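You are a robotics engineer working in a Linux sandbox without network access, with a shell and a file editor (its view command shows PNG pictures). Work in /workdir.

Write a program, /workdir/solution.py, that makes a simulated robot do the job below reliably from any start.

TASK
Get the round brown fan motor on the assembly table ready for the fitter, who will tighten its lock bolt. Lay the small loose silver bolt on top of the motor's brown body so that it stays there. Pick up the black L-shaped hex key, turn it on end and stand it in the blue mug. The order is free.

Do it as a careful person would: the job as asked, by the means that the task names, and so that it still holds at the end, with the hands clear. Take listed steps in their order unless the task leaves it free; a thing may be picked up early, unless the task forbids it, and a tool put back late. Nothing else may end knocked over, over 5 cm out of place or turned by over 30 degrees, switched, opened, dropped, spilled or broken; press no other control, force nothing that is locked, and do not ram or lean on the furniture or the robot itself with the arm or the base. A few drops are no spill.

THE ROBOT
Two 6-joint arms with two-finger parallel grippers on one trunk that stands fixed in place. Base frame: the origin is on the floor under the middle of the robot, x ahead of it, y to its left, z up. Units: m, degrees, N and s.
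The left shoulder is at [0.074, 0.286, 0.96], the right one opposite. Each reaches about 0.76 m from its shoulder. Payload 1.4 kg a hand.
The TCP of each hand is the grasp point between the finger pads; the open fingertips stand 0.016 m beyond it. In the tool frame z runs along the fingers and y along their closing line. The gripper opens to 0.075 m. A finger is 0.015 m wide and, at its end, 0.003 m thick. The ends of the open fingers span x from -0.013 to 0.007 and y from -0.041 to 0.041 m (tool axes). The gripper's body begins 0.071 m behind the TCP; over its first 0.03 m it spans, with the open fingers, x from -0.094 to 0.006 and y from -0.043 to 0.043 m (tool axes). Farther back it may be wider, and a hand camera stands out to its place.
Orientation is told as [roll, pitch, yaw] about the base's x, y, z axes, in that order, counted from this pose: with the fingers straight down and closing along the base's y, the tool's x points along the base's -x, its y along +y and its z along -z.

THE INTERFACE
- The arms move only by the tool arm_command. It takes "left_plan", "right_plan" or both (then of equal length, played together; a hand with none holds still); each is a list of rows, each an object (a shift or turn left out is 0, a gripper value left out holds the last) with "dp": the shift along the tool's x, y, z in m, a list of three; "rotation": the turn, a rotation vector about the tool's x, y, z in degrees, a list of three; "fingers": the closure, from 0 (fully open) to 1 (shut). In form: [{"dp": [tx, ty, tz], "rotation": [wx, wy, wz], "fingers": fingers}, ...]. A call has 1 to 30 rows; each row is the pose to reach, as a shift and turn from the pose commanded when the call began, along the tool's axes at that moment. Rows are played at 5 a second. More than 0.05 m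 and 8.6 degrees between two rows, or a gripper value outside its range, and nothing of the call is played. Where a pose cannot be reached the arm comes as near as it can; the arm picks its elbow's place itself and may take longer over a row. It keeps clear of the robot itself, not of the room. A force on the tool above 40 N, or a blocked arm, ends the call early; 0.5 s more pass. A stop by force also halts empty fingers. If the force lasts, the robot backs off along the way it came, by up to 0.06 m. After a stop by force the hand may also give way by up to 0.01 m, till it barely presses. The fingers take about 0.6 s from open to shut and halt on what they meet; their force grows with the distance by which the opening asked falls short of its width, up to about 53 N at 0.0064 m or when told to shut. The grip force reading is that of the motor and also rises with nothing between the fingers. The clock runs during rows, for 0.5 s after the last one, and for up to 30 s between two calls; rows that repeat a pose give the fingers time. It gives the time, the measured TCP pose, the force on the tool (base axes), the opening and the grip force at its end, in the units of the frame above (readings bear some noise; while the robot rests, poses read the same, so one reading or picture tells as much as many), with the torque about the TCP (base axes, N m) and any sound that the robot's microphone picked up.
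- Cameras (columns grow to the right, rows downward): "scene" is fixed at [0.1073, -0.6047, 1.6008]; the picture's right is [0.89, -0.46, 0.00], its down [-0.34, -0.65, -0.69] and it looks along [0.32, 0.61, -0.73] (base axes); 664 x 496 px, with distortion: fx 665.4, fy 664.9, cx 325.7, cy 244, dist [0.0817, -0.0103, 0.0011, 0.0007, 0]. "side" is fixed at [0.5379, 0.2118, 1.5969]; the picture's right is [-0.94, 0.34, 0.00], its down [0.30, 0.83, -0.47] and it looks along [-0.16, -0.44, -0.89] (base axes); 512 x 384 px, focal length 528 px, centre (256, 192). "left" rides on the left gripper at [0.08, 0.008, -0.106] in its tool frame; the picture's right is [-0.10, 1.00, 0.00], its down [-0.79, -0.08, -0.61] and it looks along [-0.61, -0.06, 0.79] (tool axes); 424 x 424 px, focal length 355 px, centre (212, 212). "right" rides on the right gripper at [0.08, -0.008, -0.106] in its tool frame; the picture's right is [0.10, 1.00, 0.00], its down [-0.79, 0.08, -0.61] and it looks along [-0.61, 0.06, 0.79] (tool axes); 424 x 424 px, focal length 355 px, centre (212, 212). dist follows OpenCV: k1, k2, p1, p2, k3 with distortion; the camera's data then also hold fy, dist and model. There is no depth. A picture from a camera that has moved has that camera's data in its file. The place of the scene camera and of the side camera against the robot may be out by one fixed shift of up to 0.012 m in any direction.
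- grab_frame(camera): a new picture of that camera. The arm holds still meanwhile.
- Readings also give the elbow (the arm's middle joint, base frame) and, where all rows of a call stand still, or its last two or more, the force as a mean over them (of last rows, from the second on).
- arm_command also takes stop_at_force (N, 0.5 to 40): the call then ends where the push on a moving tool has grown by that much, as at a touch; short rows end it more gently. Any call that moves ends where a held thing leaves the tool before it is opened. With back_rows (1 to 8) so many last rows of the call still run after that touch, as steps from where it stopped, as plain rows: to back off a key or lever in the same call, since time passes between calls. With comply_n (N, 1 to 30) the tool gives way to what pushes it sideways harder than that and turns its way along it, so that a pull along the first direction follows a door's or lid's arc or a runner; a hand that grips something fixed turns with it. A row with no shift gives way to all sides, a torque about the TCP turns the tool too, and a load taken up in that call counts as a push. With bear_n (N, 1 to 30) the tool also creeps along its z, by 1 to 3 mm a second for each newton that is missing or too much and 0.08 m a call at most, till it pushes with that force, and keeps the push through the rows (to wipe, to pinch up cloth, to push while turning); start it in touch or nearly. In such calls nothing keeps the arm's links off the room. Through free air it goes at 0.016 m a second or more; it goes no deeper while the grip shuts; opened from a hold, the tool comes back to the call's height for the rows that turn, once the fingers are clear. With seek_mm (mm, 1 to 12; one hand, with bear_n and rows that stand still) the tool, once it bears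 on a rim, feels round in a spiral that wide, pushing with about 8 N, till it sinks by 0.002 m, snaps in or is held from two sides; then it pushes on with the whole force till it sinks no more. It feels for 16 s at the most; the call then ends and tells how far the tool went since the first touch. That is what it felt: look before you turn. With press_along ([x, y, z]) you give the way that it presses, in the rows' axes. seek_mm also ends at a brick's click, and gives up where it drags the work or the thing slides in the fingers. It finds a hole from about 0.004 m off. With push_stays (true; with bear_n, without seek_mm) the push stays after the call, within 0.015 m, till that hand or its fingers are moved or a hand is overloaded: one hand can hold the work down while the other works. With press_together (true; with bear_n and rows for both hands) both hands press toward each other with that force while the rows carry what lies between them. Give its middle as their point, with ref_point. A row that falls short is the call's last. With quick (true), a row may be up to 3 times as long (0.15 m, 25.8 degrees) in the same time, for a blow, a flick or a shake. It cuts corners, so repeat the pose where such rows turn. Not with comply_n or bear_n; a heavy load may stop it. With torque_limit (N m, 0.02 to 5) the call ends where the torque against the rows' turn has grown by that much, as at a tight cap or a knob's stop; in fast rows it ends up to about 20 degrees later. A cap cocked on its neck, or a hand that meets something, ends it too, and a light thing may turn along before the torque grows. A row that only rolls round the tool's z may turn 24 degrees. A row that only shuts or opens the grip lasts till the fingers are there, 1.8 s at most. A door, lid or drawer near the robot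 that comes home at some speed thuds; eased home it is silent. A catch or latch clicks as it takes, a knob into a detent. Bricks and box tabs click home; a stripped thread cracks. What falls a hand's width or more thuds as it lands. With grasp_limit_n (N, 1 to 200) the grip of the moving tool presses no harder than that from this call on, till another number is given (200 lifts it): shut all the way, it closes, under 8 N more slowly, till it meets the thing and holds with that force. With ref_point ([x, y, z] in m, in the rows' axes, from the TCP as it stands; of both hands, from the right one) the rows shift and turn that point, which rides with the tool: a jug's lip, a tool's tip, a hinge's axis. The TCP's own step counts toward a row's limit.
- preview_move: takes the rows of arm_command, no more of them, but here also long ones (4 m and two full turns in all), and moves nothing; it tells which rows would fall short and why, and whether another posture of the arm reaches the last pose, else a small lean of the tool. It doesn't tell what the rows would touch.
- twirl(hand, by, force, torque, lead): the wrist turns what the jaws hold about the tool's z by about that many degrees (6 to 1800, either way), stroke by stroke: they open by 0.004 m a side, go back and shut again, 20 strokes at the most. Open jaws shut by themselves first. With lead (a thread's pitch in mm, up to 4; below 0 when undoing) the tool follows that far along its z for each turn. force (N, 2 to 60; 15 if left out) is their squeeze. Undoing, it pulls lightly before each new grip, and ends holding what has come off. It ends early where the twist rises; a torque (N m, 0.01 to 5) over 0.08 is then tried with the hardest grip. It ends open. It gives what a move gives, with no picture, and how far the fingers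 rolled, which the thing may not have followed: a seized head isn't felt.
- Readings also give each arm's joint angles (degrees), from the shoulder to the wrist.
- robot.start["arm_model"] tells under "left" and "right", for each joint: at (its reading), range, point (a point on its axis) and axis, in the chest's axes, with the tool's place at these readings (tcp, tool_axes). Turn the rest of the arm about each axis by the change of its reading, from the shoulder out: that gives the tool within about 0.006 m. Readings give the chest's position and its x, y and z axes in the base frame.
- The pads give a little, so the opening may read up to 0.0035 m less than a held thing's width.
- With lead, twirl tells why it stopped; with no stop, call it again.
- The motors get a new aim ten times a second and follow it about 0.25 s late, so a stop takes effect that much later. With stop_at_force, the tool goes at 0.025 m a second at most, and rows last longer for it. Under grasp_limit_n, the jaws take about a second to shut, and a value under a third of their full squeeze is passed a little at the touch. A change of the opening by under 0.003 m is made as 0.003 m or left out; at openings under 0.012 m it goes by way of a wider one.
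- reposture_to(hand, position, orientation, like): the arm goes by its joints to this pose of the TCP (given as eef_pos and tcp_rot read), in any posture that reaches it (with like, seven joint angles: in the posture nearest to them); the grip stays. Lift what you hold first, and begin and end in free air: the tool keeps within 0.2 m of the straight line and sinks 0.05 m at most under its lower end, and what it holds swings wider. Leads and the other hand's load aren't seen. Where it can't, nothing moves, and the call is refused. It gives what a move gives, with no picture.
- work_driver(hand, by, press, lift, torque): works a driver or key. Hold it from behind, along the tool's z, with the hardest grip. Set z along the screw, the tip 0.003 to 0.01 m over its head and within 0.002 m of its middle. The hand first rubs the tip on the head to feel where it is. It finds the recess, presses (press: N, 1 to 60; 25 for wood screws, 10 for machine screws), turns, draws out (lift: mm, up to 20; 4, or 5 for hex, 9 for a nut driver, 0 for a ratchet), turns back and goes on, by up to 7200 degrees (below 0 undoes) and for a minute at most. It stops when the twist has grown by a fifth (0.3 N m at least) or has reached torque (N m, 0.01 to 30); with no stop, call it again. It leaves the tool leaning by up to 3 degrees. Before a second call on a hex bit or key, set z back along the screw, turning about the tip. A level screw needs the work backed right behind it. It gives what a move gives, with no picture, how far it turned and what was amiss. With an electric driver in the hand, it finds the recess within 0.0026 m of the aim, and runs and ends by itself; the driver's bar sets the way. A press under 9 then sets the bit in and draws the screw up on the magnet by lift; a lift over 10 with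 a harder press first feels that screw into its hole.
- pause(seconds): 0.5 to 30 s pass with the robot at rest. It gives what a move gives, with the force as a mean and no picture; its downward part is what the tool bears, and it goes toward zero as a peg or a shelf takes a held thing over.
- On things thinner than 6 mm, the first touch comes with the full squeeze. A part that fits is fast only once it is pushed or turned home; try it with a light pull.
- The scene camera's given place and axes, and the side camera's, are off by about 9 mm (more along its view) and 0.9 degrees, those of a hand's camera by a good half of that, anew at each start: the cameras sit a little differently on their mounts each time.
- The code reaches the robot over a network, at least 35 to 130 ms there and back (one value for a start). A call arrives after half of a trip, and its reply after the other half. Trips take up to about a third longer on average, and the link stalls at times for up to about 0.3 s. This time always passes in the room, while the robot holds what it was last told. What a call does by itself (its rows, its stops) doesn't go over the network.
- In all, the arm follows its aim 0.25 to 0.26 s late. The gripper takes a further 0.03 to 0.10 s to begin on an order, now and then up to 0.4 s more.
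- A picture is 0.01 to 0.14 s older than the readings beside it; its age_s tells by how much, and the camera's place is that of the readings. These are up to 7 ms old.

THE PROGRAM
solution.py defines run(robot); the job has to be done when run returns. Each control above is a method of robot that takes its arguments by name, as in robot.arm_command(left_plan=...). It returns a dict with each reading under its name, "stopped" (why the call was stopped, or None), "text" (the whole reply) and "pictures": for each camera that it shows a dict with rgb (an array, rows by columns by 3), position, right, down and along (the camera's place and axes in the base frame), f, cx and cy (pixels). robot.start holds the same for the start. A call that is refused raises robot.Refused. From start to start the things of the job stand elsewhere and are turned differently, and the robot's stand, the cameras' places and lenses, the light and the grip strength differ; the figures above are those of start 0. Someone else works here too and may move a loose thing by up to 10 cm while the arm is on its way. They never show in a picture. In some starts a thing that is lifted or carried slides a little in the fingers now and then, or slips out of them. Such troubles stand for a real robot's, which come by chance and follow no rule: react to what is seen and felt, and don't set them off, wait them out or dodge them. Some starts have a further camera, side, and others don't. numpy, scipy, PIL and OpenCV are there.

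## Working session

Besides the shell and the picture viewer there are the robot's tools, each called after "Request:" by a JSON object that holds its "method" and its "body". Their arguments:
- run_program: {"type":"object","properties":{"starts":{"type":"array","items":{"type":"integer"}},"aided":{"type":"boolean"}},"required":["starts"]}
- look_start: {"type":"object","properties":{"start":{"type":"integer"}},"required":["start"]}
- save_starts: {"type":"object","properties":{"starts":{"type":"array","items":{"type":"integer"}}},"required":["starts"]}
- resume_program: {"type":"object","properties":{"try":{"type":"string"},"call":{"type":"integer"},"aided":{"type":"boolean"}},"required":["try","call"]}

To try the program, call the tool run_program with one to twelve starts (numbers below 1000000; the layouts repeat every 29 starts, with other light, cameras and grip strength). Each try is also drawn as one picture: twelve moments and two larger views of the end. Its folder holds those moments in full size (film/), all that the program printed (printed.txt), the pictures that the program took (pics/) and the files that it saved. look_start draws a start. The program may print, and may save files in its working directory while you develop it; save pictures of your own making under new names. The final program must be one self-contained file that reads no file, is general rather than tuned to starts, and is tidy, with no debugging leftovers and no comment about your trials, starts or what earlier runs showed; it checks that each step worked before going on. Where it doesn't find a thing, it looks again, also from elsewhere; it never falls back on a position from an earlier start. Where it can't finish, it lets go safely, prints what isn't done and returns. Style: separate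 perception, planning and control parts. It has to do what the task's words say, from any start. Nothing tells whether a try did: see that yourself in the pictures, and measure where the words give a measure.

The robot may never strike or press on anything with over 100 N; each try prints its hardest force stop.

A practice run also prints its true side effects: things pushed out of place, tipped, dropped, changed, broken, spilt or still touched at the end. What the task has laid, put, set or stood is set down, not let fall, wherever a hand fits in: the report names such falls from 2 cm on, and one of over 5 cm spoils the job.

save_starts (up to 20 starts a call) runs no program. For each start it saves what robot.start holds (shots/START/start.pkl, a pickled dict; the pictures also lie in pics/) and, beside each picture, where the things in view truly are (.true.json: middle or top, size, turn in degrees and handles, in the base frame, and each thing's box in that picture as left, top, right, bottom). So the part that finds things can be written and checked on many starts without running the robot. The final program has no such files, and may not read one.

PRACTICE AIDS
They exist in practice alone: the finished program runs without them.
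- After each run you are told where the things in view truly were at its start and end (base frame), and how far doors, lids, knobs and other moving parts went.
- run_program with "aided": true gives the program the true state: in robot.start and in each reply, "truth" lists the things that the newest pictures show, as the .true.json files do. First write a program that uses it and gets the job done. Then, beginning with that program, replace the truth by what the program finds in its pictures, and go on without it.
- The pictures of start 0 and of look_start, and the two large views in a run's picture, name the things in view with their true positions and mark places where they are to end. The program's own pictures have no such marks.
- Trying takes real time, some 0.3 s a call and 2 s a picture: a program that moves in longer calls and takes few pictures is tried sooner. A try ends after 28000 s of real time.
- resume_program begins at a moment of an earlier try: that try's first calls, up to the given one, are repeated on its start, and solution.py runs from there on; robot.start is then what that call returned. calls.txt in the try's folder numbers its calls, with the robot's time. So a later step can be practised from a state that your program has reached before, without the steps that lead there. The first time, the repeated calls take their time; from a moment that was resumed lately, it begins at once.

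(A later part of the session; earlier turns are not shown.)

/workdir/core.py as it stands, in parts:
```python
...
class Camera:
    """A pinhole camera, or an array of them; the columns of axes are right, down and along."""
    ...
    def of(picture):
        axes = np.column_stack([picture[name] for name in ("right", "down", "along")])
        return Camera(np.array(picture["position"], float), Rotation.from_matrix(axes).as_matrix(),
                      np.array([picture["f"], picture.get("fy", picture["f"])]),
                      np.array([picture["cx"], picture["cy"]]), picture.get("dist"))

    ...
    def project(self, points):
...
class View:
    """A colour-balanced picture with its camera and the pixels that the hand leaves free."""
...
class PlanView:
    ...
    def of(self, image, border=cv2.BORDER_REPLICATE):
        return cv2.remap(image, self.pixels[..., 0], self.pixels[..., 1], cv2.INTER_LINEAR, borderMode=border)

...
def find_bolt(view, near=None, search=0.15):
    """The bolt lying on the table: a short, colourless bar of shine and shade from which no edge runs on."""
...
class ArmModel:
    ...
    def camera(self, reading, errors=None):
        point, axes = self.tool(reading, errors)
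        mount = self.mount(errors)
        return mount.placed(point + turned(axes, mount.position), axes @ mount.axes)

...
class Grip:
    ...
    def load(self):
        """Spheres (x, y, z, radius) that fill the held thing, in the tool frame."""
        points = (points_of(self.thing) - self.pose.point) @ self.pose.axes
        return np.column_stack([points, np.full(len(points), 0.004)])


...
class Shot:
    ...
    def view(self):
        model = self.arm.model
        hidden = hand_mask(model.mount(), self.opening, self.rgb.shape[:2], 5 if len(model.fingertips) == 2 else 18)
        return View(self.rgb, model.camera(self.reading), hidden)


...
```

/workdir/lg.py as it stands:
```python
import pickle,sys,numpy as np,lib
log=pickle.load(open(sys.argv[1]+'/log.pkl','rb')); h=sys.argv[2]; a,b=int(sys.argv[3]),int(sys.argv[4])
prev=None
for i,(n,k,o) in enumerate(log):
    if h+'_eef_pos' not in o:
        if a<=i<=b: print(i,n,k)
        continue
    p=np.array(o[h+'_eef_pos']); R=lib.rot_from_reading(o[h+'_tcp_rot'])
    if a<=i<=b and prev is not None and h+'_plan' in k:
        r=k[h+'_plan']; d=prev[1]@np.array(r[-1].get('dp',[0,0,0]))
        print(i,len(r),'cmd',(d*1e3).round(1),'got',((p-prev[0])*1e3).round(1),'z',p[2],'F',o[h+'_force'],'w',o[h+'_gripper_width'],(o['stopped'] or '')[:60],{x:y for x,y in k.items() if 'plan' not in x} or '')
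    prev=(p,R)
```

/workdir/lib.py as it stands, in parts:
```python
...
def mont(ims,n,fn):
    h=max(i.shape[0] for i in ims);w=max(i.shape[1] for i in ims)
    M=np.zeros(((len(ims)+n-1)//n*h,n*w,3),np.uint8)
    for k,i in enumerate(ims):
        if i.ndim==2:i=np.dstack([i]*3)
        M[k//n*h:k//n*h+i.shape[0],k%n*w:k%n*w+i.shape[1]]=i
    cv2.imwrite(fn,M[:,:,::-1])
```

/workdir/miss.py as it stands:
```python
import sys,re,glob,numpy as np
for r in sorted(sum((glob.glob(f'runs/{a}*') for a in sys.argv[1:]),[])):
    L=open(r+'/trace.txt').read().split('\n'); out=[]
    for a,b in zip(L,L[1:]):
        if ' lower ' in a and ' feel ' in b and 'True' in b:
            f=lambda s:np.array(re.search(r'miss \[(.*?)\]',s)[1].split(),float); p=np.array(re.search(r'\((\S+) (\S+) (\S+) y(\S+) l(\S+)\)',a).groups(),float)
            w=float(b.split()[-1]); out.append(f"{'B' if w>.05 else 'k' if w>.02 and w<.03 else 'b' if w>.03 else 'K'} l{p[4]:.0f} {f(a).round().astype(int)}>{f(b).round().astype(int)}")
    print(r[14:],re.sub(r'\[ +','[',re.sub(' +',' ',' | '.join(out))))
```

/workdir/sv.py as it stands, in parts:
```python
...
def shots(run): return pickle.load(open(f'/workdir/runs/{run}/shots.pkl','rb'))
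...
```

Request:
{"method": "run_program", "body": {"starts": [180,181,182,183,184,185,186,187,188,189,190,191], "aided": true}}

```text
start 180: the program ran to its end; ended at 136 s after 103 calls; force stops 0; side effects: none; picture: runs/017_start180/film.png
truly, at the start (base frame, m): mounting bolt middle [0.562, -0.161, 0.784], turned -14.0 degrees; fan motor middle [0.517, -0.022, 0.837], turned 37.0 degrees; hex key middle [0.375, 0.218, 0.782], turned 114.0 degrees; enamel mug middle [0.549, 0.225, 0.82], turned -160.0 degrees; parts tote middle [0.537, -0.611, 0.85], turned -91.0 degrees
truly, at the end (base frame, m): mounting bolt middle [0.503, -0.034, 0.839], turned -55.0 degrees; fan motor middle [0.517, -0.022, 0.837], turned 37.0 degrees; hex key middle [0.586, 0.227, 0.83], turned 176.0 degrees; parts tote middle [0.537, -0.611, 0.85], turned -91.0 degrees; bale of parts middle [0.566, 0.617, 0.871], turned -93.0 degrees

start 181: the program ran to its end; ended at 124 s after 91 calls; force stops 0; side effects: none; picture: runs/017_start181/film.png
truly, at the start (base frame, m): mounting bolt middle [0.394, -0.294, 0.784], turned 140.0 degrees; fan motor middle [0.577, -0.017, 0.837], turned -135.0 degrees; hex key middle [0.44, 0.052, 0.782], turned -92.0 degrees; enamel mug middle [0.56, 0.182, 0.82], turned 9.0 degrees
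truly, at the end (base frame, m): mounting bolt middle [0.557, -0.027, 0.839], turned 120.0 degrees; fan motor middle [0.577, -0.017, 0.837], turned -135.0 degrees; hex key middle [0.576, 0.184, 0.82], turned -1.0 degrees; bale of parts middle [0.566, 0.517, 0.871], turned -93.0 degrees; parts tote middle [0.537, -0.713, 0.85], turned -91.0 degrees

start 182: the program ran to its end; ended at 122 s after 90 calls; force stops 0; side effects: none; picture: runs/017_start182/film.png
truly, at the start (base frame, m): mounting bolt middle [0.34, -0.495, 0.784], turned 28.0 degrees; fan motor middle [0.475, -0.34, 0.837], turned -17.0 degrees; hex key middle [0.384, -0.006, 0.782], turned 175.0 degrees; mug top [0.581, 0.124, 0.784], turned -146.0 degrees; bale of parts middle [0.516, 0.567, 0.871], turned -93.0 degrees; enamel mug middle [0.569, 0.116, 0.82], turned -146.0 degrees
truly, at the end (base frame, m): mounting bolt middle [0.456, -0.337, 0.839], turned 83.0 degrees; fan motor middle [0.475, -0.34, 0.837], turned -17.0 degrees; hex key middle [0.592, 0.119, 0.825], turned 160.0 degrees; mug top [0.581, 0.124, 0.784], turned -145.0 degrees; bale of parts middle [0.516, 0.567, 0.871], turned -93.0 degrees

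start 183: the program ran to its end; ended at 125 s after 89 calls; force stops 0; side effects: none; picture: runs/017_start183/film.png
truly, at the start (base frame, m): mounting bolt middle [0.374, -0.397, 0.784], turned 90.0 degrees; fan motor middle [0.572, -0.231, 0.837], turned 29.0 degrees; hex key middle [0.35, -0.032, 0.782], turned 13.0 degrees; mug top [0.557, 0.089, 0.784], turned 11.0 degrees; enamel mug middle [0.572, 0.092, 0.82], turned 11.0 degrees
truly, at the end (base frame, m): mounting bolt middle [0.551, -0.234, 0.839], turned 97.0 degrees; fan motor middle [0.572, -0.231, 0.837], turned 29.0 degrees; hex key middle [0.576, 0.084, 0.83], turned 169.0 degrees; mug top [0.557, 0.089, 0.784], turned 11.0 degrees; bale of parts middle [0.516, 0.567, 0.871], turned -93.0 degrees

start 184: the program ran to its end; ended at 110 s after 87 calls; force stops 0; side effects: none; picture: runs/017_start184/film.png
truly, at the start (base frame, m): mounting bolt middle [0.419, -0.394, 0.784], turned 80.0 degrees; fan motor middle [0.624, -0.244, 0.837], turned 41.0 degrees; hex key middle [0.39, -0.003, 0.782], turned -6.0 degrees; mug top [0.644, 0.082, 0.784], turned 1.0 degrees; enamel mug middle [0.659, 0.082, 0.82], turned 1.0 degrees
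truly, at the end (base frame, m): mounting bolt middle [0.604, -0.244, 0.839], turned 99.0 degrees; fan motor middle [0.624, -0.244, 0.837], turned 41.0 degrees; hex key middle [0.658, 0.097, 0.82], turned 55.0 degrees; mug top [0.636, 0.077, 0.784], turned 1.0 degrees; bale of parts middle [0.566, 0.567, 0.871], turned -93.0 degrees

start 185: the program ran to its end; ended at 139 s after 113 calls; force stops 0; side effects: none; picture: runs/017_start185/film.png
truly, at the start (base frame, m): mounting bolt middle [0.464, -0.374, 0.784], turned -107.0 degrees; fan motor middle [0.573, -0.084, 0.837], turned -177.0 degrees; hex key middle [0.338, -0.067, 0.782], turned 128.0 degrees; mug top [0.487, 0.156, 0.784], turned 110.0 degrees; enamel mug middle [0.482, 0.17, 0.82], turned 110.0 degrees; parts tote middle [0.487, -0.791, 0.85], turned -91.0 degrees
truly, at the end (base frame, m): mounting bolt middle [0.552, -0.09, 0.839], turned -67.0 degrees; fan motor middle [0.573, -0.084, 0.837], turned -177.0 degrees; hex key middle [0.492, 0.167, 0.824], turned -129.0 degrees; mug top [0.487, 0.155, 0.784], turned 109.0 degrees; bale of parts middle [0.516, 0.517, 0.871], turned -93.0 degrees; parts tote middle [0.487, -0.791, 0.85], turned -91.0 degrees
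Setback: the right arm was stopped: stopped in row 5 (right hand): the held thing left the tool; the commanded pose is now the measured one

start 186: the program ran to its end; ended at 117 s after 88 calls; force stops 0; side effects: none; picture: runs/017_start186/film.png
truly, at the start (base frame, m): mounting bolt middle [0.296, -0.43, 0.784], turned -58.0 degrees; fan motor middle [0.459, -0.197, 0.837], turned 35.0 degrees; hex key middle [0.349, -0.002, 0.782], turned -69.0 degrees; mug top [0.514, -0.014, 0.784], turned 84.0 degrees; bale of parts middle [0.466, 0.517, 0.871], turned -93.0 degrees; enamel mug middle [0.516, 0.001, 0.82], turned 84.0 degrees
truly, at the end (base frame, m): mounting bolt middle [0.458, -0.287, 0.839], turned -88.0 degrees; fan motor middle [0.477, -0.287, 0.837], turned 35.0 degrees; hex key middle [0.532, -0.003, 0.829], turned -143.0 degrees; bale of parts middle [0.466, 0.517, 0.871], turned -93.0 degrees

start 187: the program ran to its end; ended at 242 s after 176 calls; force stops 0; side effects: none; picture: runs/017_start187/film.png
truly, at the start (base frame, m): mounting bolt middle [0.517, -0.125, 0.784], turned -50.0 degrees; fan motor middle [0.56, 0.02, 0.837], turned -85.0 degrees; hex key middle [0.403, 0.174, 0.782], turned -154.0 degrees; mug top [0.543, 0.199, 0.784], turned 6.0 degrees; enamel mug middle [0.558, 0.2, 0.82], turned 6.0 degrees; parts tote middle [0.554, -0.7, 0.85], turned -91.0 degrees
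truly, at the end (base frame, m): mounting bolt middle [0.545, 0.009, 0.839], turned -58.0 degrees; fan motor middle [0.56, 0.02, 0.837], turned -85.0 degrees; hex key middle [0.574, 0.197, 0.82], turned 8.0 degrees; mug top [0.543, 0.199, 0.784], turned 6.0 degrees; bale of parts middle [0.466, 0.567, 0.871], turned -93.0 degrees; parts tote middle [0.554, -0.7, 0.85], turned -91.0 degrees
Setback: the key is no longer where it was
Setback: the left arm was stopped: stopped in row 3 (left hand): the arm was blocked; the commanded pose is now the measured one
Setback: the left arm was stopped: stopped in row 3 (left hand): the arm was blocked; the commanded pose is now the measured one
Setback: the left arm was stopped: stopped in row 3 (left hand): the arm was blocked; the commanded pose is now the measured one

start 188: the program ran to its end; ended at 189 s after 142 calls; force stops 0; side effects: none; picture: runs/017_start188/film.png
truly, at the start (base frame, m): mounting bolt middle [0.387, -0.233, 0.784], turned 165.0 degrees; fan motor middle [0.531, -0.127, 0.837], turned 32.0 degrees; hex key middle [0.416, 0.196, 0.782], turned -175.0 degrees; mug top [0.563, 0.148, 0.784], turned 146.0 degrees; enamel mug middle [0.551, 0.156, 0.82], turned 146.0 degrees
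truly, at the end (base frame, m): mounting bolt middle [0.511, -0.128, 0.839], turned 109.0 degrees; fan motor middle [0.531, -0.127, 0.837], turned 32.0 degrees; hex key middle [0.576, 0.156, 0.829], turned -172.0 degrees; bale of parts middle [0.466, 0.567, 0.871], turned -93.0 degrees; parts tote middle [0.547, -0.7, 0.85], turned -91.0 degrees

start 189: the program ran to its end; ended at 116 s after 88 calls; force stops 0; side effects: none; picture: runs/017_start189/film.png
truly, at the start (base frame, m): mounting bolt middle [0.444, -0.321, 0.784], turned 74.0 degrees; fan motor middle [0.522, -0.183, 0.837], turned 117.0 degrees; hex key middle [0.368, -0.088, 0.782], turned 88.0 degrees; enamel mug middle [0.404, 0.091, 0.82], turned -11.0 degrees
truly, at the end (base frame, m): mounting bolt middle [0.502, -0.185, 0.839], turned 103.0 degrees; fan motor middle [0.522, -0.183, 0.837], turned 117.0 degrees; hex key middle [0.402, 0.111, 0.83], turned -113.0 degrees; bale of parts middle [0.466, 0.567, 0.871], turned -93.0 degrees; parts tote middle [0.437, -0.84, 0.85], turned -91.0 degrees

start 190: the program ran to its end; ended at 217 s after 164 calls; force stops 0; side effects: none; picture: runs/017_start190/film.png
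truly, at the start (base frame, m): mounting bolt middle [0.585, -0.236, 0.784], turned 97.0 degrees; fan motor middle [0.667, -0.037, 0.837], turned -94.0 degrees; hex key middle [0.488, 0.117, 0.782], turned 23.0 degrees; mug top [0.667, 0.176, 0.784], turned -54.0 degrees
truly, at the end (base frame, m): mounting bolt middle [0.652, -0.046, 0.839], turned 116.0 degrees; fan motor middle [0.667, -0.037, 0.837], turned -94.0 degrees; hex key middle [0.686, 0.182, 0.83], turned -139.0 degrees; bale of parts middle [0.566, 0.567, 0.871], turned -93.0 degrees
Setback: the left hand closed to 0.0000 m

start 191: the program ran to its end; ended at 192 s after 144 calls; force stops 0; side effects: none; picture: runs/017_start191/film.png
truly, at the start (base frame, m): mounting bolt middle [0.463, -0.109, 0.784], turned -125.0 degrees; fan motor middle [0.599, 0.009, 0.837], turned 160.0 degrees; hex key middle [0.437, 0.073, 0.782], turned 145.0 degrees; enamel mug middle [0.605, 0.187, 0.82], turned 43.0 degrees
truly, at the end (base frame, m): mounting bolt middle [0.586, -0.001, 0.839], turned -59.0 degrees; fan motor middle [0.599, 0.009, 0.837], turned 160.0 degrees; hex key middle [0.62, 0.179, 0.831], turned 179.0 degrees; mug top [0.596, 0.178, 0.784], turned 43.0 degrees; bale of parts middle [0.516, 0.567, 0.871], turned -93.0 degrees
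Setback: the left arm was stopped: stopped in row 5 (left hand): the held thing left the tool; the commanded pose is now the measured one
```

```bash
cd /workdir; python3 miss.py 017; cut -c1-150 runs/017_start187/trace.txt | sed -n '6,75p'
```

```text
180 k l-8 [-2 0 6]>[0 0 1] | K l70 [-3 2 6]>[5 0 -3] | B l30 [3 0 12]>[3 0 -2] | b l30 [0 0 8]>[3 2 -3]
181 k l-4 [0 1 8]>[0 1 1] | K l68 [-4 2 4]>[4 -1 -3] | B l10 [0 0 8]>[0 0 0] | b l30 [-1 0 7]>[4 2 0]
182 k l4 [1 -1 11]>[1 -2 -1] | K l71 [-4 1 4]>[3 -1 -3] | B l10 [0 1 6]>[1 0 1] | b l30 [1 1 9]>[8 -1 -1]
183 k l-8 [0 2 6]>[0 1 3] | K l70 [-4 2 3]>[2 0 2] | B l10 [0 0 8]>[0 0 1] | b l30 [1 0 8]>[6 1 0]
184 k l-4 [1 1 7]>[3 2 -1] | K l68 [-3 -4 3]>[3 1 -3] | B l10 [-1 0 7]>[2 -1 -2] | b l30 [-2 0 7]>[6 1 1]
185 k l-8 [0 0 8]>[1 1 -1] | k l0 [0 0 8]>[1 1 -1] | K l69 [0 0 9]>[4 4 -3] | B l10 [-1 -1 5]>[2 -1 -3] | b l30 [1 1 8]>[5 3 1]
186 k l-8 [0 0 7]>[0 0 1] | K l70 [2 -2 11]>[5 2 1] | B l10 [0 1 8]>[1 1 -1] | b l30 [0 0 8]>[8 1 -1]
187 k l20 [1 0 8]>[1 0 -1] | K l20 [1 0 7]>[1 0 0] | k l-8 [0 0 7]>[0 0 0] | K l70 [-4 1 5]>[3 -1 -3] | B l20 [1 0 8]>[2 0 -3] | b l30 [0 1 7]>[5 3 -3]
188 k l10 [0 0 7]>[0 0 1] | K l10 [1 0 8]>[2 0 1] | k l-8 [1 0 8]>[0 0 2] | K l70 [0 0 9]>[4 0 -3] | B l10 [-1 -1 6]>[0 0 0] | b l30 [1 1 8]>[6 3 0]
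189 k l-24 [2 1 11]>[2 1 1] | K l53 [-2 0 8]>[3 6 -1] | B l10 [0 -1 7]>[1 0 -2] | b l30 [1 1 9]>[6 2 2]
190 k l10 [-2 1 5]>[0 0 2] | k l10 [-1 0 9]>[0 -1 1] | K l10 [0 0 8]>[2 -1 0] | k l-8 [-1 0 8]>[0 0 1] | K l70 [-5 0 4]>[2 -2 -2] | B l15 [-1 0 7]>[2 0 0] | B l15 [0 -1 7]>[2 0 0] | B l15 [1 0 9]>[2 0 0] | b l42 [1 -1 8]>[6 2 -1]
191 k l10 [0 0 8]>[1 -1 -1] | K l10 [0 0 7]>[1 -1 0] | k l-8 [1 1 6]>[1 0 0] | k l-8 [0 0 7]>[0 0 0] | K l70 [-2 -1 7]>[4 -2 -4] | B l10 [0 0 8]>[0 0 -2] | b l32 [2 1 8]>[8 4 1]
     bolt [0.717 0.432 0.784] h21 s0.66 err[200. 557.   0.] 
     post [0.564 0.272 0.78 ] h0 s1.17 tote 244 -0.45499999999999985
19 glance left mug [0.555 0.202 0.78 ] h0 s1.00 err[13.  4.  0.] (0.453 0.222 0.931 y-11 l35) mis12 n3 t2
21 glance left key [0.367 0.168 0.783] h27 s1.00 err[11. -0.  1.] (0.361 0.209 0.917 y-18 l11) mis12 n3 t2
21 post [0.56  0.272 0.78 ] h0 s1.48
23 glance left key [0.367 0.167 0.783] h27 s1.00 err[11. -1.  1.] (0.360 0.208 0.916 y-18 l10) mis13 n3 t2
25 glance left key [0.368 0.168 0.783] h27 s1.00 err[11. -0.  1.] (0.383 0.171 0.854 y27 l19) mis13 n3 t2
28 lower (0.398 0.183 0.797 y27 l20) miss [ 2.2 -2.1 36.8]
29 confirm key [0.368 0.169 0.783] h27 s1.00 err[12.  1.  1.] shift [0.4 0.9 0. ]
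32 lower (0.398 0.184 0.797 y27 l20) miss [0.9 0.2 7.7]
34 feel True miss [ 0.7  0.5 -0.9] F [-1.2  0.1  4.9] w 0.0259
35 confirm key [0.368 0.168 0.783] h27 s1.00 err[12.  0.  1.] shift [-0.5 -0.3  0. ]
36 closed left key 0.0044 rev 1 worth 0.88 (0.399 0.184 0.797 y27 l20)
42 lower (0.387 0.189 0.797 y60 l20) miss [ 0.7 -0.3  7.3]
44 feel True miss [ 0.7 -0.3 -0.4] F [-1.3  0.3  3.7] w 0.0044
45    held [[0.393, 0.19, 0.783], -120.0, 0, [0.78, 0.785]]
48 laid on table key (0.387 0.189 0.797 y60 l20)
50 glance left mug [0.555 0.201 0.781] h0 s1.00 err[13.  3.  1.] (0.452 0.223 0.932 y-11 l35) mis14 n3 t2
52 glance left key [0.369 0.159 0.783] h60 s1.00 err[12. -0.  1.] (0.348 0.220 0.918 y-17 l11) mis14 n4 t2
52 post [0.56  0.272 0.78 ] h0 s1.49
55 glance left key [0.368 0.159 0.783] h60 s1.00 err[11. -1.  1.] (0.394 0.201 0.858 y-120 l0) mis14 n4 t2
58 lower (0.376 0.171 0.796 y-120 l-8) miss [-1.1 -1.  35.6]
59 SETBACK the key is no longer where it was
59 confirm key None shift None
65 glance left mug [0.554 0.2   0.781] h0 s1.00 err[12.  2.  1.] (0.453 0.224 0.934 y-11 l36) mis14 n4 t2
67 glance left key [0.334 0.111 0.783] h61 s1.00 err[11.  0.  1.] (0.345 0.216 0.916 y-17 l10) mis14 n5 t2
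67 post [0.568 0.272 0.78 ] h0 s1.48
69 glance left key [0.333 0.11  0.783] h61 s1.00 err[10. -1.  1.] (0.356 0.153 0.859 y-118 l1) mis15 n5 t2
72 lower (0.340 0.123 0.796 y-119 l-8) miss [ 2.1 -1.7 37.1]
73 confirm key [0.333 0.111 0.783] h61 s1.00 err[10. -1.  1.] shift [0.2 0.4 0. ]
76 lower (0.340 0.123 0.796 y-119 l-8) miss [-0.1  0.2  7.2]
78 feel True miss [-0.   0.3  0.5] F [-1.5 -0.9  5.5] w 0.0259
79 confirm key [0.333 0.111 0.783] h61 s1.00 err[10. -1.  1.] shift [ 0. -0.  0.]
80 closed left key 0.0048 rev 1 worth 0.48 (0.340 0.123 0.797 y-119 l-8)
83 glance left mug [0.552 0.2   0.781] h0 s0.89 err[10.  2.  1.] (0.474 0.201 0.939 y-1 l35) mis16 n5 t2
86 lower (0.550 0.200 0.867 y-1 l70) miss [ 0.8 -0.5 89.4]
89 feel False miss [ 1.7 -1.3 47.4] F [ 0.9 -0.2  1.6] w 0.0048
90 lower (0.550 0.200 0.867 y-1 l70) miss [ 0.7 -1.5 25. ]
91 confirm mug [0.555 0.199 0.782] h0 s0.48 err[13.  1.  2.] shift [ 2.4 -1.3  0.4]
92 lower (0.560 0.199 0.867 y-1 l70) miss [-4.4  0.8  4.8]
94 feel True miss [ 2.7 -1.3 -3.2] F [-3.   1.9  5.5] w 0.0048
95    held [[0.559, 0.211, 0.831], -4.0, 80, [0.784, 0.879]]
100 glance left mug [0.553 0.201 0.781] h0 s0.94 err[11.  2.  1.] (0.468 0.215 0.922 y-11 l40) mis16 n5 t2
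100 key_in_mug 1.0 [[0.574, 0.197, 0.82], 8.0, 98, [0.77, 0.87]]
102 glance left motor [0.569 0.019 0.783] h0 s0.96 err[ 9. -1.  3.] (0.487 0.076 0.969 y-28 l21) mis19 n5 t2
106 glance left bolt None (0.545 0.405 0.997 y11 l26) mis19 n5 t2
107 SETBACK the left arm was stopped: stopped in row 3 (left hand): the arm was blocked; the commanded pose is now the measured one
111 glance left motor [0.569 0.019 0.782] h0 s0.94 err[ 9. -1.  2.] (0.482 0.072 0.960 y-29 l20) mis19 n5 t2
115 glance left bolt None (0.543 0.403 0.997 y11 l25) mis20 n5 t2
116 SETBACK the left arm was stopped: stopped in row 3 (left hand): the arm was blocked; the commanded pose is now the measured one
120 glance left motor [0.57  0.022 0.782] h0 s0.94 err[10.  2.  2.] (0.482 0.072 0.961 y-29 l20) mis21 n5 t2
124 glance left bolt None (0.546 0.406 0.997 y12 l26) mis21 n5 t2
125 SETBACK the left arm was stopped: stopped in row 3 (left hand): the arm was blocked; the commanded pose is now the measured one
129 glance left motor [0.571 0.022 0.781] h0 s0.94 err[11.  2.  1.] (0.483 0.075 0.964 y-28 l20) mis22 n5 t2
133 glance left bolt None (0.544 0.405 0.997 y11 l26) mis22 n5 t2
139 glance left bolt [ 0.531 -0.129  0.784] h-49 s1.00 err[14. -4.  0.] (0.459 -0.066 0.896 y-42 l26) mis22 n6 t2
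139 post [0.556 0.268 0.78 ] h0 s1.49
143 glance right motor [0.567 0.017 0.782] h0 s0.88 err[ 7. -3.  2.] (0.484 -0.051 0.956 y30 l25) mis25 n6 t2
145 glance right bolt [ 0.522 -0.135  0.784] h-46 s1.00 err[  5. -10.   0.] (0.496 -0.143 0.914 y21 l10) mis28 n6 t2
145 post [0.56  0.264 0.78 ] h0 s1.47
147 glance right bolt [ 0.522 -0.135  0.784] h-48 s1.00 err[  5. -10.   0.] (0.517 -0.130 0.829 y44 l19) mis28 n6 t2
150 lower (0.519 -0.138 0.797 y42 l20) miss [ 2.5 -0.2 46.1]
151 confirm bolt [ 0.52  -0.135  0.784] h-48 s1.00 err[  3. -10.   0.] shift [-1.7  0.3  0. ]
154 lower (0.517 -0.138 0.797 y42 l20) miss [0.9 0.1 7.5]
156 feel True miss [ 1.5  0.4 -3.1] F [1.5 0.9 4.9] w 0.0599
157 confirm bolt [ 0.517 -0.133  0.784] h-51 s1.00 err[ 0. -8.  0.] shift [-3.8  0.8  0. ]
158 closed right bolt 0.0348 rev 1 worth 0.85 (0.516 -0.134 0.796 y39 l20)
161 glance right motor [0.564 0.011 0.783] h0 s0.75 err[ 4. -9.  3.] (0.511 -0.019 0.914 y31 l30) mis33 n6 t2
163 lower (0.536 -0.006 0.855 y32 l30) miss [-0.4 -1.5 34. ]
164 confirm motor [0.564 0.012 0.781] h0 s0.72 err[ 4. -8.  1.] shift [-0.1  0.8 -1.1]
```

View /workdir/runs/017_start187/film.png

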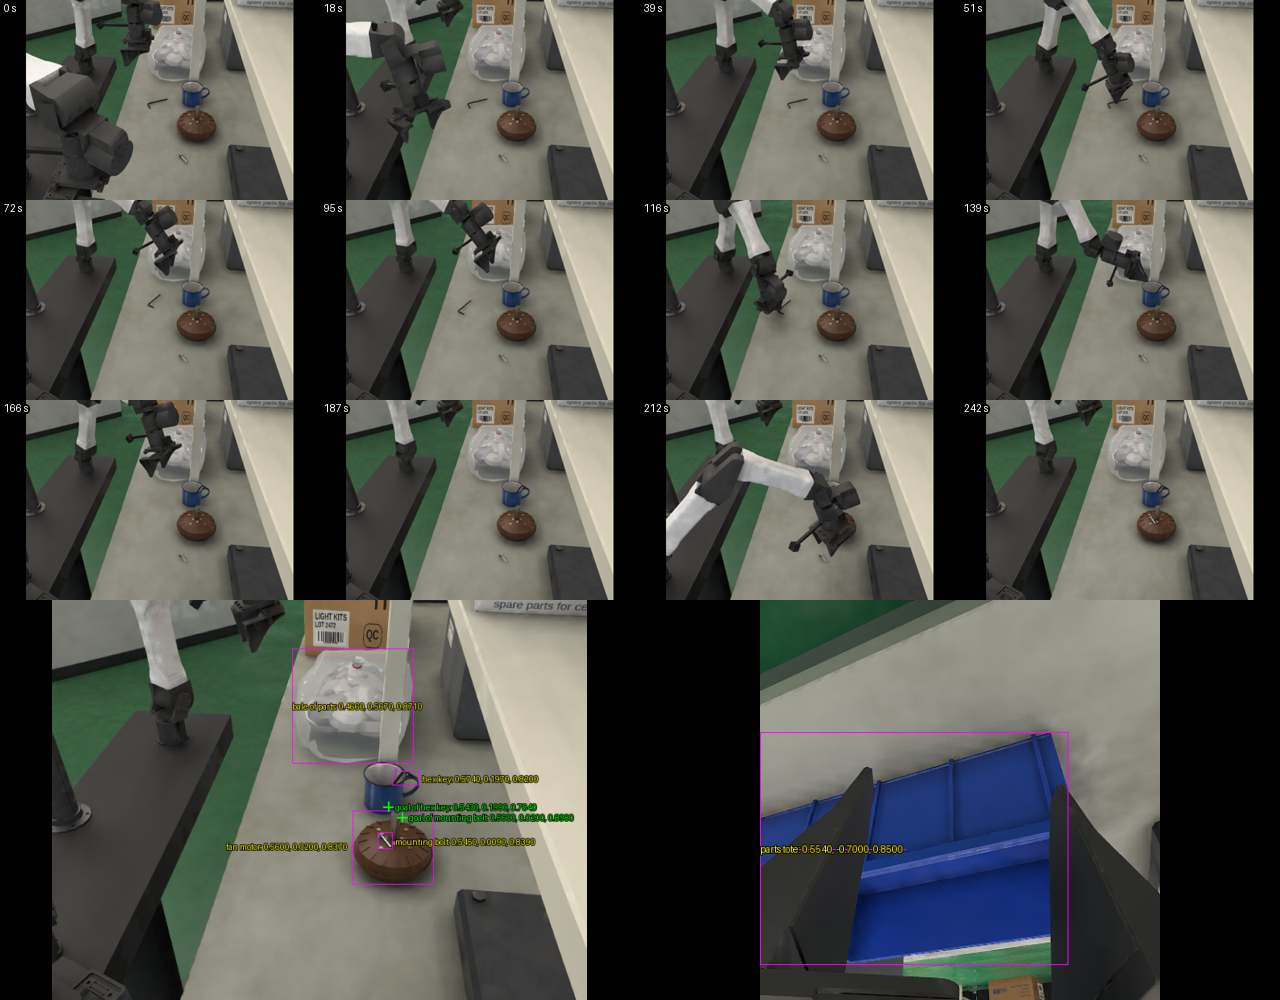

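```bash
cd /workdir; python3 lg.py runs/017_start187 left 103 110; python3 - <<'EOF'
import pickle,sv,lib
from core import *
log=pickle.load(open('runs/017_start187/log.pkl','rb'))
for i in (105,107): o=log[i][2]; print(o['left_eef_pos'],o['left_tcp_rot'],o['left_elbow'],o['left_joint angles'])
ims=[]
for d in sv.shots('017_start187'):
    if d['name']=='survey':
        v=sv.view(d); t=find_bolt(v); im=d['rgb'].copy(); print(d['hand'],t and (t.place.round(3),round(t.score,2)))
        if t: cv2.circle(im,tuple(np.rint(v.camera.project(t.place)).astype(int)),14,(255,0,0),1)
        cv2.circle(im,tuple(np.rint(v.camera.project(np.array([.517,-.125,.784]))).astype(int)),18,(0,255,0),1); ims.append(im)
    if d['i']==106: ims.append(d['rgb'])
lib.mont(ims,4,'view/a.png')
for c in('scene','side'):
    p=log[0][2]['pictures'].get(c)
    if p: t=find_bolt(View(p['rgb'],Camera.of(p))); print(c,t and (t.place.round(3),t.score))
EOF
```

```text
103 3 cmd [-61.   31.9  17. ] got [-57.6  30.2  13.7] z 0.9795 F [3.5, -2.3, 2.9] w 0.0751  
104 9 cmd [ 45.7 276.    5.4] got [ 40.6 277.2   4.2] z 0.9837 F [-6.8, -1.7, -3.1] w 0.0751  
105 3 cmd [72.7 13.5  4.1] got [74.8 13.7  9.7] z 0.9934 F [-3.1, -0.1, -0.6] w 0.0751  
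106 grab_frame {'camera': 'left'}
107 11 cmd [-326.2  109.4   14.8] got [-42.    5.1 -12.7] z 0.9807 F [-3.0, -0.2, -1.4] w 0.0751 stopped in row 3 (left hand): the arm was blocked; the comma 
108 3 cmd [-68.  -16.9   5.5] got [-65.6 -17.2   2.1] z 0.9828 F [5.8, 0.9, 2.0] w 0.0751  
109 9 cmd [ -17.2 -279.1    3.8] got [ -18.3 -276.6    9.2] z 0.992 F [-5.9, 4.7, -3.8] w 0.0751  
110 3 cmd [ 62.8 -35.7 -34.1] got [ 62.5 -36.  -34.4] z 0.9576 F [-10.0, 6.3, -3.7] w 0.0751  
[0.5347, 0.4012, 0.9934] [-1.2, -23.0, 13.4] [0.2449, 0.341, 1.163] [-12.4, 39.8, 0.0, 48.1, 69.1, 89.2, 1.0]
[0.4927, 0.4063, 0.9807] [-0.8, -19.2, 14.7] [0.214, 0.339, 1.1851] [-14.1, 31.7, 0.0, 63.6, 65.5, 89.4, 0.5]
left (array([0.717, 0.432, 0.784]), 0.69)
left (array([ 0.53 , -0.129,  0.784]), 0.44)
left (array([0.724, 0.296, 0.784]), 0.26)
left (array([ 0.529, -0.123,  0.784]), 0.41)
right None
right (array([ 0.533, -0.108,  0.784]), 0.55)
scene (array([ 0.51 , -0.105,  0.784]), 1.0)
side (array([ 0.514, -0.111,  0.784]), 0.92107093334198)
```

View /workdir/view/a.png

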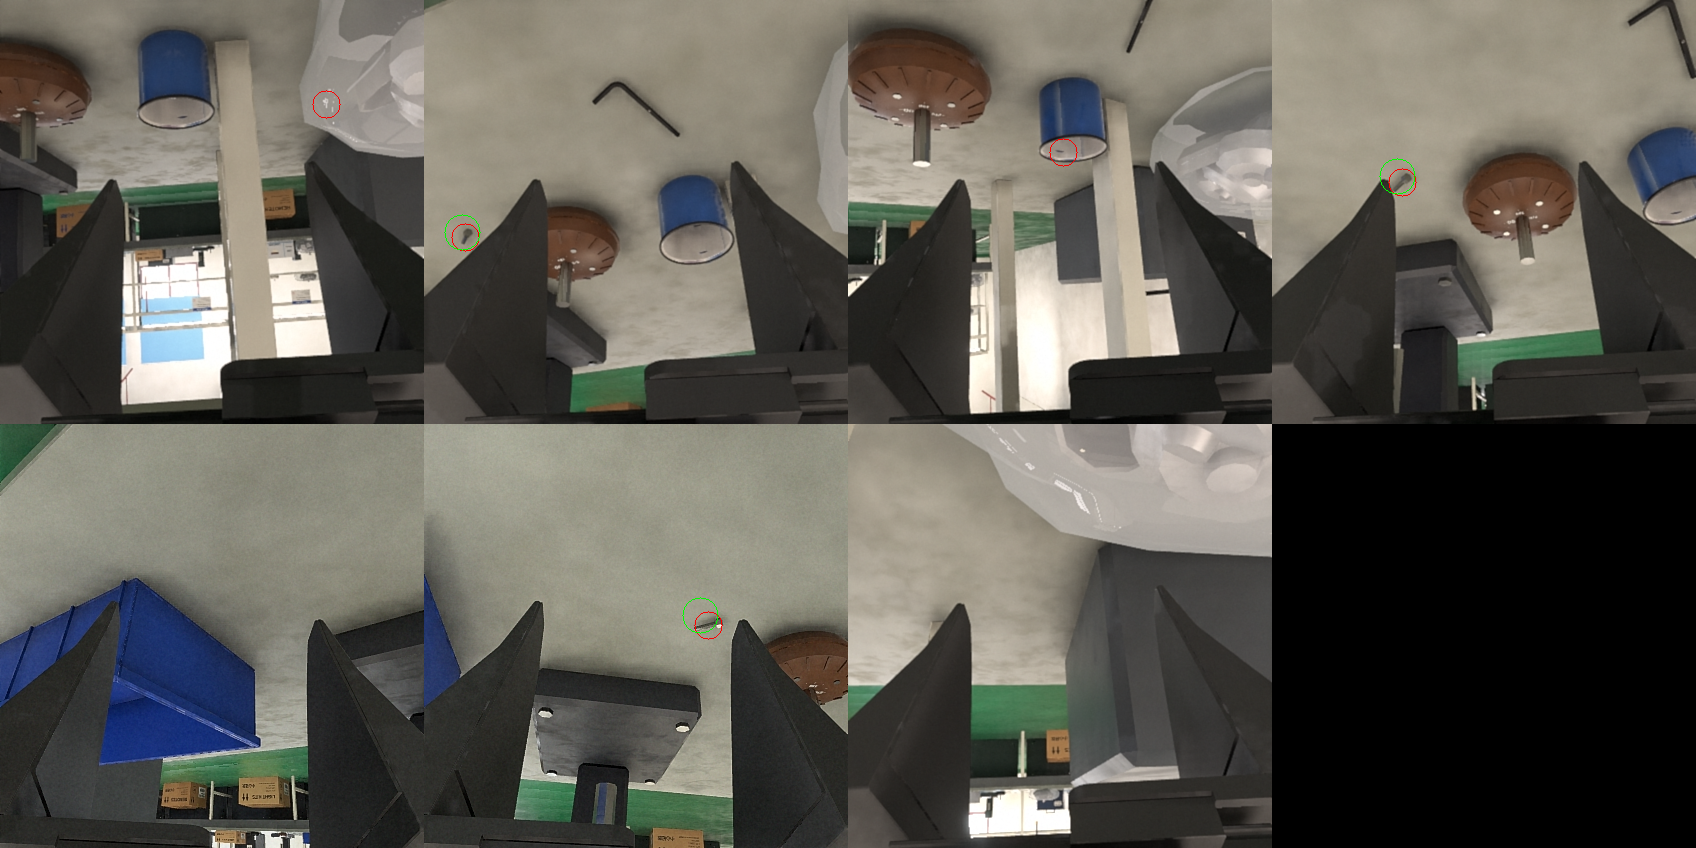

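```bash
cd /workdir; cut -c1-150 runs/017_start190/trace.txt | grep -nE "confirm|feel|SETB|closed|held" | cut -d: -f2- | sed 's/  */ /g'; echo; cut -c1-150 runs/017_start184/trace.txt | sed -n '/closed.*key/,/key_in/p'| sed 's/  */ /g'; python3 - <<'EOF'
import pickle
log=pickle.load(open('runs/017_start184/log.pkl','rb'))
for i,(n,k,o) in enumerate(log):
    for t in o.get('truth') or []:
        if t['name']=='enamel mug' and n=='grab_frame' and i>30: print(i,t['centre'])
EOF
python3 lg.py runs/017_start184 left 34 52 | cut -c1-110
```

```text
28 confirm key [0.536 0.116 0.783] h-157 s1.00 err[ 1. -5. 1.] shift [-0.6 1.5 0. ]
33 feel True miss [ 0.5 -0.3 2.3] F [-0.1 -0.5 5.1] w 0.0264
34 confirm key [0.535 0.115 0.783] h-157 s1.00 err[-0. -5. 1.] shift [-0.1 0.2 0. ]
35 SETBACK the left hand closed to 0.0000 m
50 confirm key [0.533 0.118 0.783] h-158 s1.00 err[ 0. -5. 1.] shift [-0.5 1.3 0. ]
55 feel True miss [ 0.5 -0.8 0.6] F [ 0.1 -1.2 5. ] w 0.0259
56 confirm key [0.533 0.118 0.783] h-158 s1.00 err[ 0. -5. 1.] shift [-0. 0.1 0. ]
57 closed left key 0.0047 rev 0 worth 0.97 (0.498 0.103 0.797 y22 l10)
65 feel True miss [ 2. -0.9 0.4] F [ 1.7 -0.1 5.5] w 0.0047
66 held [[0.478, 0.115, 0.783], 40.0, 0, [0.78, 0.785]]
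79 confirm key [0.523 0.13 0.783] h-141 s1.00 err[ 1. -2. 1.] shift [0.2 0.4 0. ]
84 feel True miss [-0.2 0.3 0.9] F [-0.4 -0.8 4.5] w 0.0257
85 confirm key [0.522 0.13 0.783] h-141 s1.00 err[ 0. -2. 1.] shift [-0.5 0.6 0. ]
86 closed left key 0.0043 rev 0 worth 0.82 (0.458 0.078 0.797 y-141 l-8)
98 feel False miss [ 1. 2.4 47.8] F [ 0.6 -0.2 1.5] w 0.0043
100 confirm mug [0.668 0.168 0.782] h0 s0.55 err[ 1. -9. 2.] shift [ 0.6 -2.2 0.7]
103 feel True miss [ 2.4 -1.9 -2.4] F [-3. 1.4 3.1] w 0.0043
104 held [[0.682, 0.174, 0.831], -163.0, 80, [0.784, 0.878]]
121 confirm bolt [ 0.581 -0.246 0.784] h99 s1.00 err[ -4. -10. 0.] shift [ 2.9 -2. 0. ]
126 feel True miss [ 2. -0.2 -0.3] F [0.8 0.4 5.2] w 0.0599
127 confirm bolt [ 0.578 -0.244 0.784] h100 s1.00 err[-7. -8. 0.] shift [-2.9 1.8 0. ]
130 confirm bolt [ 0.581 -0.242 0.784] h102 s1.00 err[-4. -6. 0.] shift [2.9 2. 0. ]
135 feel True miss [ 2.5 -0.2 -0.1] F [4.7 0.4 4.6] w 0.06
136 confirm bolt [ 0.578 -0.241 0.784] h100 s1.00 err[-7. -5. 0.] shift [-2.7 1.3 0. ]
139 confirm bolt [ 0.581 -0.244 0.784] h99 s1.00 err[-4. -8. 0.] shift [ 3. -2.3 0. ]
144 feel True miss [ 2.4 -0.3 0.1] F [2.7 0.6 4.8] w 0.0599
145 confirm bolt [ 0.579 -0.244 0.784] h99 s1.00 err[-6. -8. 0.] shift [-2.9 -0.1 0. ]
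146 closed right bolt 0.0353 rev 1 worth 0.79 (0.579 -0.244 0.797 y9 l15)
152 confirm motor [ 0.665 -0.047 0.782] h0 s0.62 err[ -2. -10. 2.] shift [ 2.3 0.1 -0.1]
157 feel True miss [ 6.2 1.7 -1.4] F [-2.4 -1.4 3.4] w 0.0348
158 held [[0.649, -0.048, 0.841], 112.0, 28, [0.833, 0.849]]

31 closed right key 0.0047 rev 1 worth 0.53 (0.415 -0.023 0.796 y-6 l-4)
34 glance right mug [0.639 0.076 0.781] h0 s0.86 err[-4. -5. 1.] (0.558 0.031 0.920 y33 l44) mis25 n3 t2
38 lower (0.638 0.075 0.868 y33 l68) miss [-0.3 1.2 90.9]
41 feel False miss [ 0. 0.8 50.3] F [-1. 0.2 1.3] w 0.0047
42 lower (0.638 0.075 0.868 y33 l68) miss [ 0.8 0.2 23.7]
43 confirm mug [0.639 0.078 0.78 ] h0 s0.58 err[-4. -4. -0.] shift [-0.2 1.8 -1.4]
44 lower (0.644 0.081 0.868 y33 l68) miss [-2.8 -3.5 3.3]
46 feel True miss [ 3.4 0.7 -3.1] F [-3.3 -1.8 3.3] w 0.0047
47 held [[0.647, 0.099, 0.83], 37.0, 73, [0.784, 0.876]]
49 MISS right (0.608 0.057 0.908 y33 l70) (0.606 0.055 0.882 y33 l67)
52 glance right mug [0.63 0.074 0.78 ] h0 s0.82 err[-5. -3. -0.] (0.572 0.033 0.940 y33 l42) mis25 n4 t2
52 key_in_mug 0.99 [[0.658, 0.097, 0.82], 55.0, 103, [0.771, 0.87]]
34 [0.659, 0.082, 0.82]
43 [0.659, 0.082, 0.82]
47 [0.659, 0.082, 0.82]
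52 [0.651, 0.077, 0.82]
54 [0.651, 0.077, 0.82]
72 [0.651, 0.077, 0.82]
75 [0.651, 0.077, 0.82]
81 [0.651, 0.077, 0.82]
86 [0.651, 0.077, 0.82]
34 grab_frame {'camera': 'right'}
43 grab_frame {'camera': 'right'}
47 grab_frame {'camera': 'right'}
52 grab_frame {'camera': 'right'}
```

```bash
cd /workdir; python3 lg.py runs/017_start184 right 44 52 | cut -c1-110; python3 sv.py 4 0.9 '^(feel47|key_in_mug52|mug43)$' 017_start184; cp view/a.png view/b.png;  python3 - <<'EOF'
import sv,lib,cv2,numpy as np
a=[d['rgb'] for d in sv.shots('017_start184') if d['i'] in(43,47,52)]+[d['rgb'] for d in sv.shots('017_start190') if d['i'] in(34,)]
lib.mont(a,4,'view/a.png')
EOF
python3 lg.py runs/017_start190 left 30 36 | cut -c1-110
```

```text
44 2 cmd [  6.    6.2 -12.8] got [  3.1   2.7 -20.4] z 0.8807 F [-6.7, -5.3, 0.9] w 0.0047  
45 5 cmd [0. 0. 0.] got [ 3.3  1.7 -5.9] z 0.8748 F [-9.7, -4.4, 2.2] w 0.0047  {'bear_n': 2, 'press_along': [
46 5 cmd [0. 0. 0.] got [ 2.6  2.4 -0.3] z 0.8745 F [-3.3, -1.8, 3.3] w 0.0047  {'bear_n': 2, 'press_along': [
47 grab_frame {'camera': 'right'}
48 2 cmd [0. 0. 0.] got [ 0.  -0.3 -0.3] z 0.8742 F [-4.8, -2.0, 2.7] w 0.0139  
49 7 cmd [-38.5 -25.8  42.9] got [-40.5 -27.5  17.2] z 0.8914 F [7.4, 4.6, -2.3] w 0.0139  
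50 2 cmd [0. 0. 0.] got [0.2 0.  0. ] z 0.8914 F [4.0, 2.4, -2.3] w 0.075  
51 4 cmd [-33.6 -21.7  37.3] got [-32.9 -21.2  55.7] z 0.9471 F [-10.6, -6.4, -2.3] w 0.075  
52 grab_frame {'camera': 'right'}
30 1 cmd [ -0.9  -0.2 -10.3] got [ -1.3   0.6 -11.8] z 0.8061 F [-0.2, -1.3, 1.4] w 0.0265  
31 1 cmd [ 0.4 -0.8 -3.5] got [-1.9  0.5 -6.1] z 0.8 F [-9.3, 4.3, 0.0] w 0.0265  
32 5 cmd [0. 0. 0.] got [ 2.9 -0.9 -3.3] z 0.7967 F [-1.3, 0.2, 5.0] w 0.0264  {'bear_n': 2, 'press_along': [0
33 5 cmd [0. 0. 0.] got [-0.1 -0.5  0.2] z 0.7969 F [-0.1, -0.5, 5.1] w 0.0264  {'bear_n': 2, 'press_along': [
34 grab_frame {'camera': 'left'}
35 2 cmd [0. 0. 0.] got [ 4.3 -1.5  4.7] z 0.8016 F [-0.1, -0.5, 4.8] w 0.0  
36 2 cmd [0. 0. 0.] got [ 1.3 -1.4  0.1] z 0.8017 F [0.7, -0.5, 4.4] w 0.015  
```

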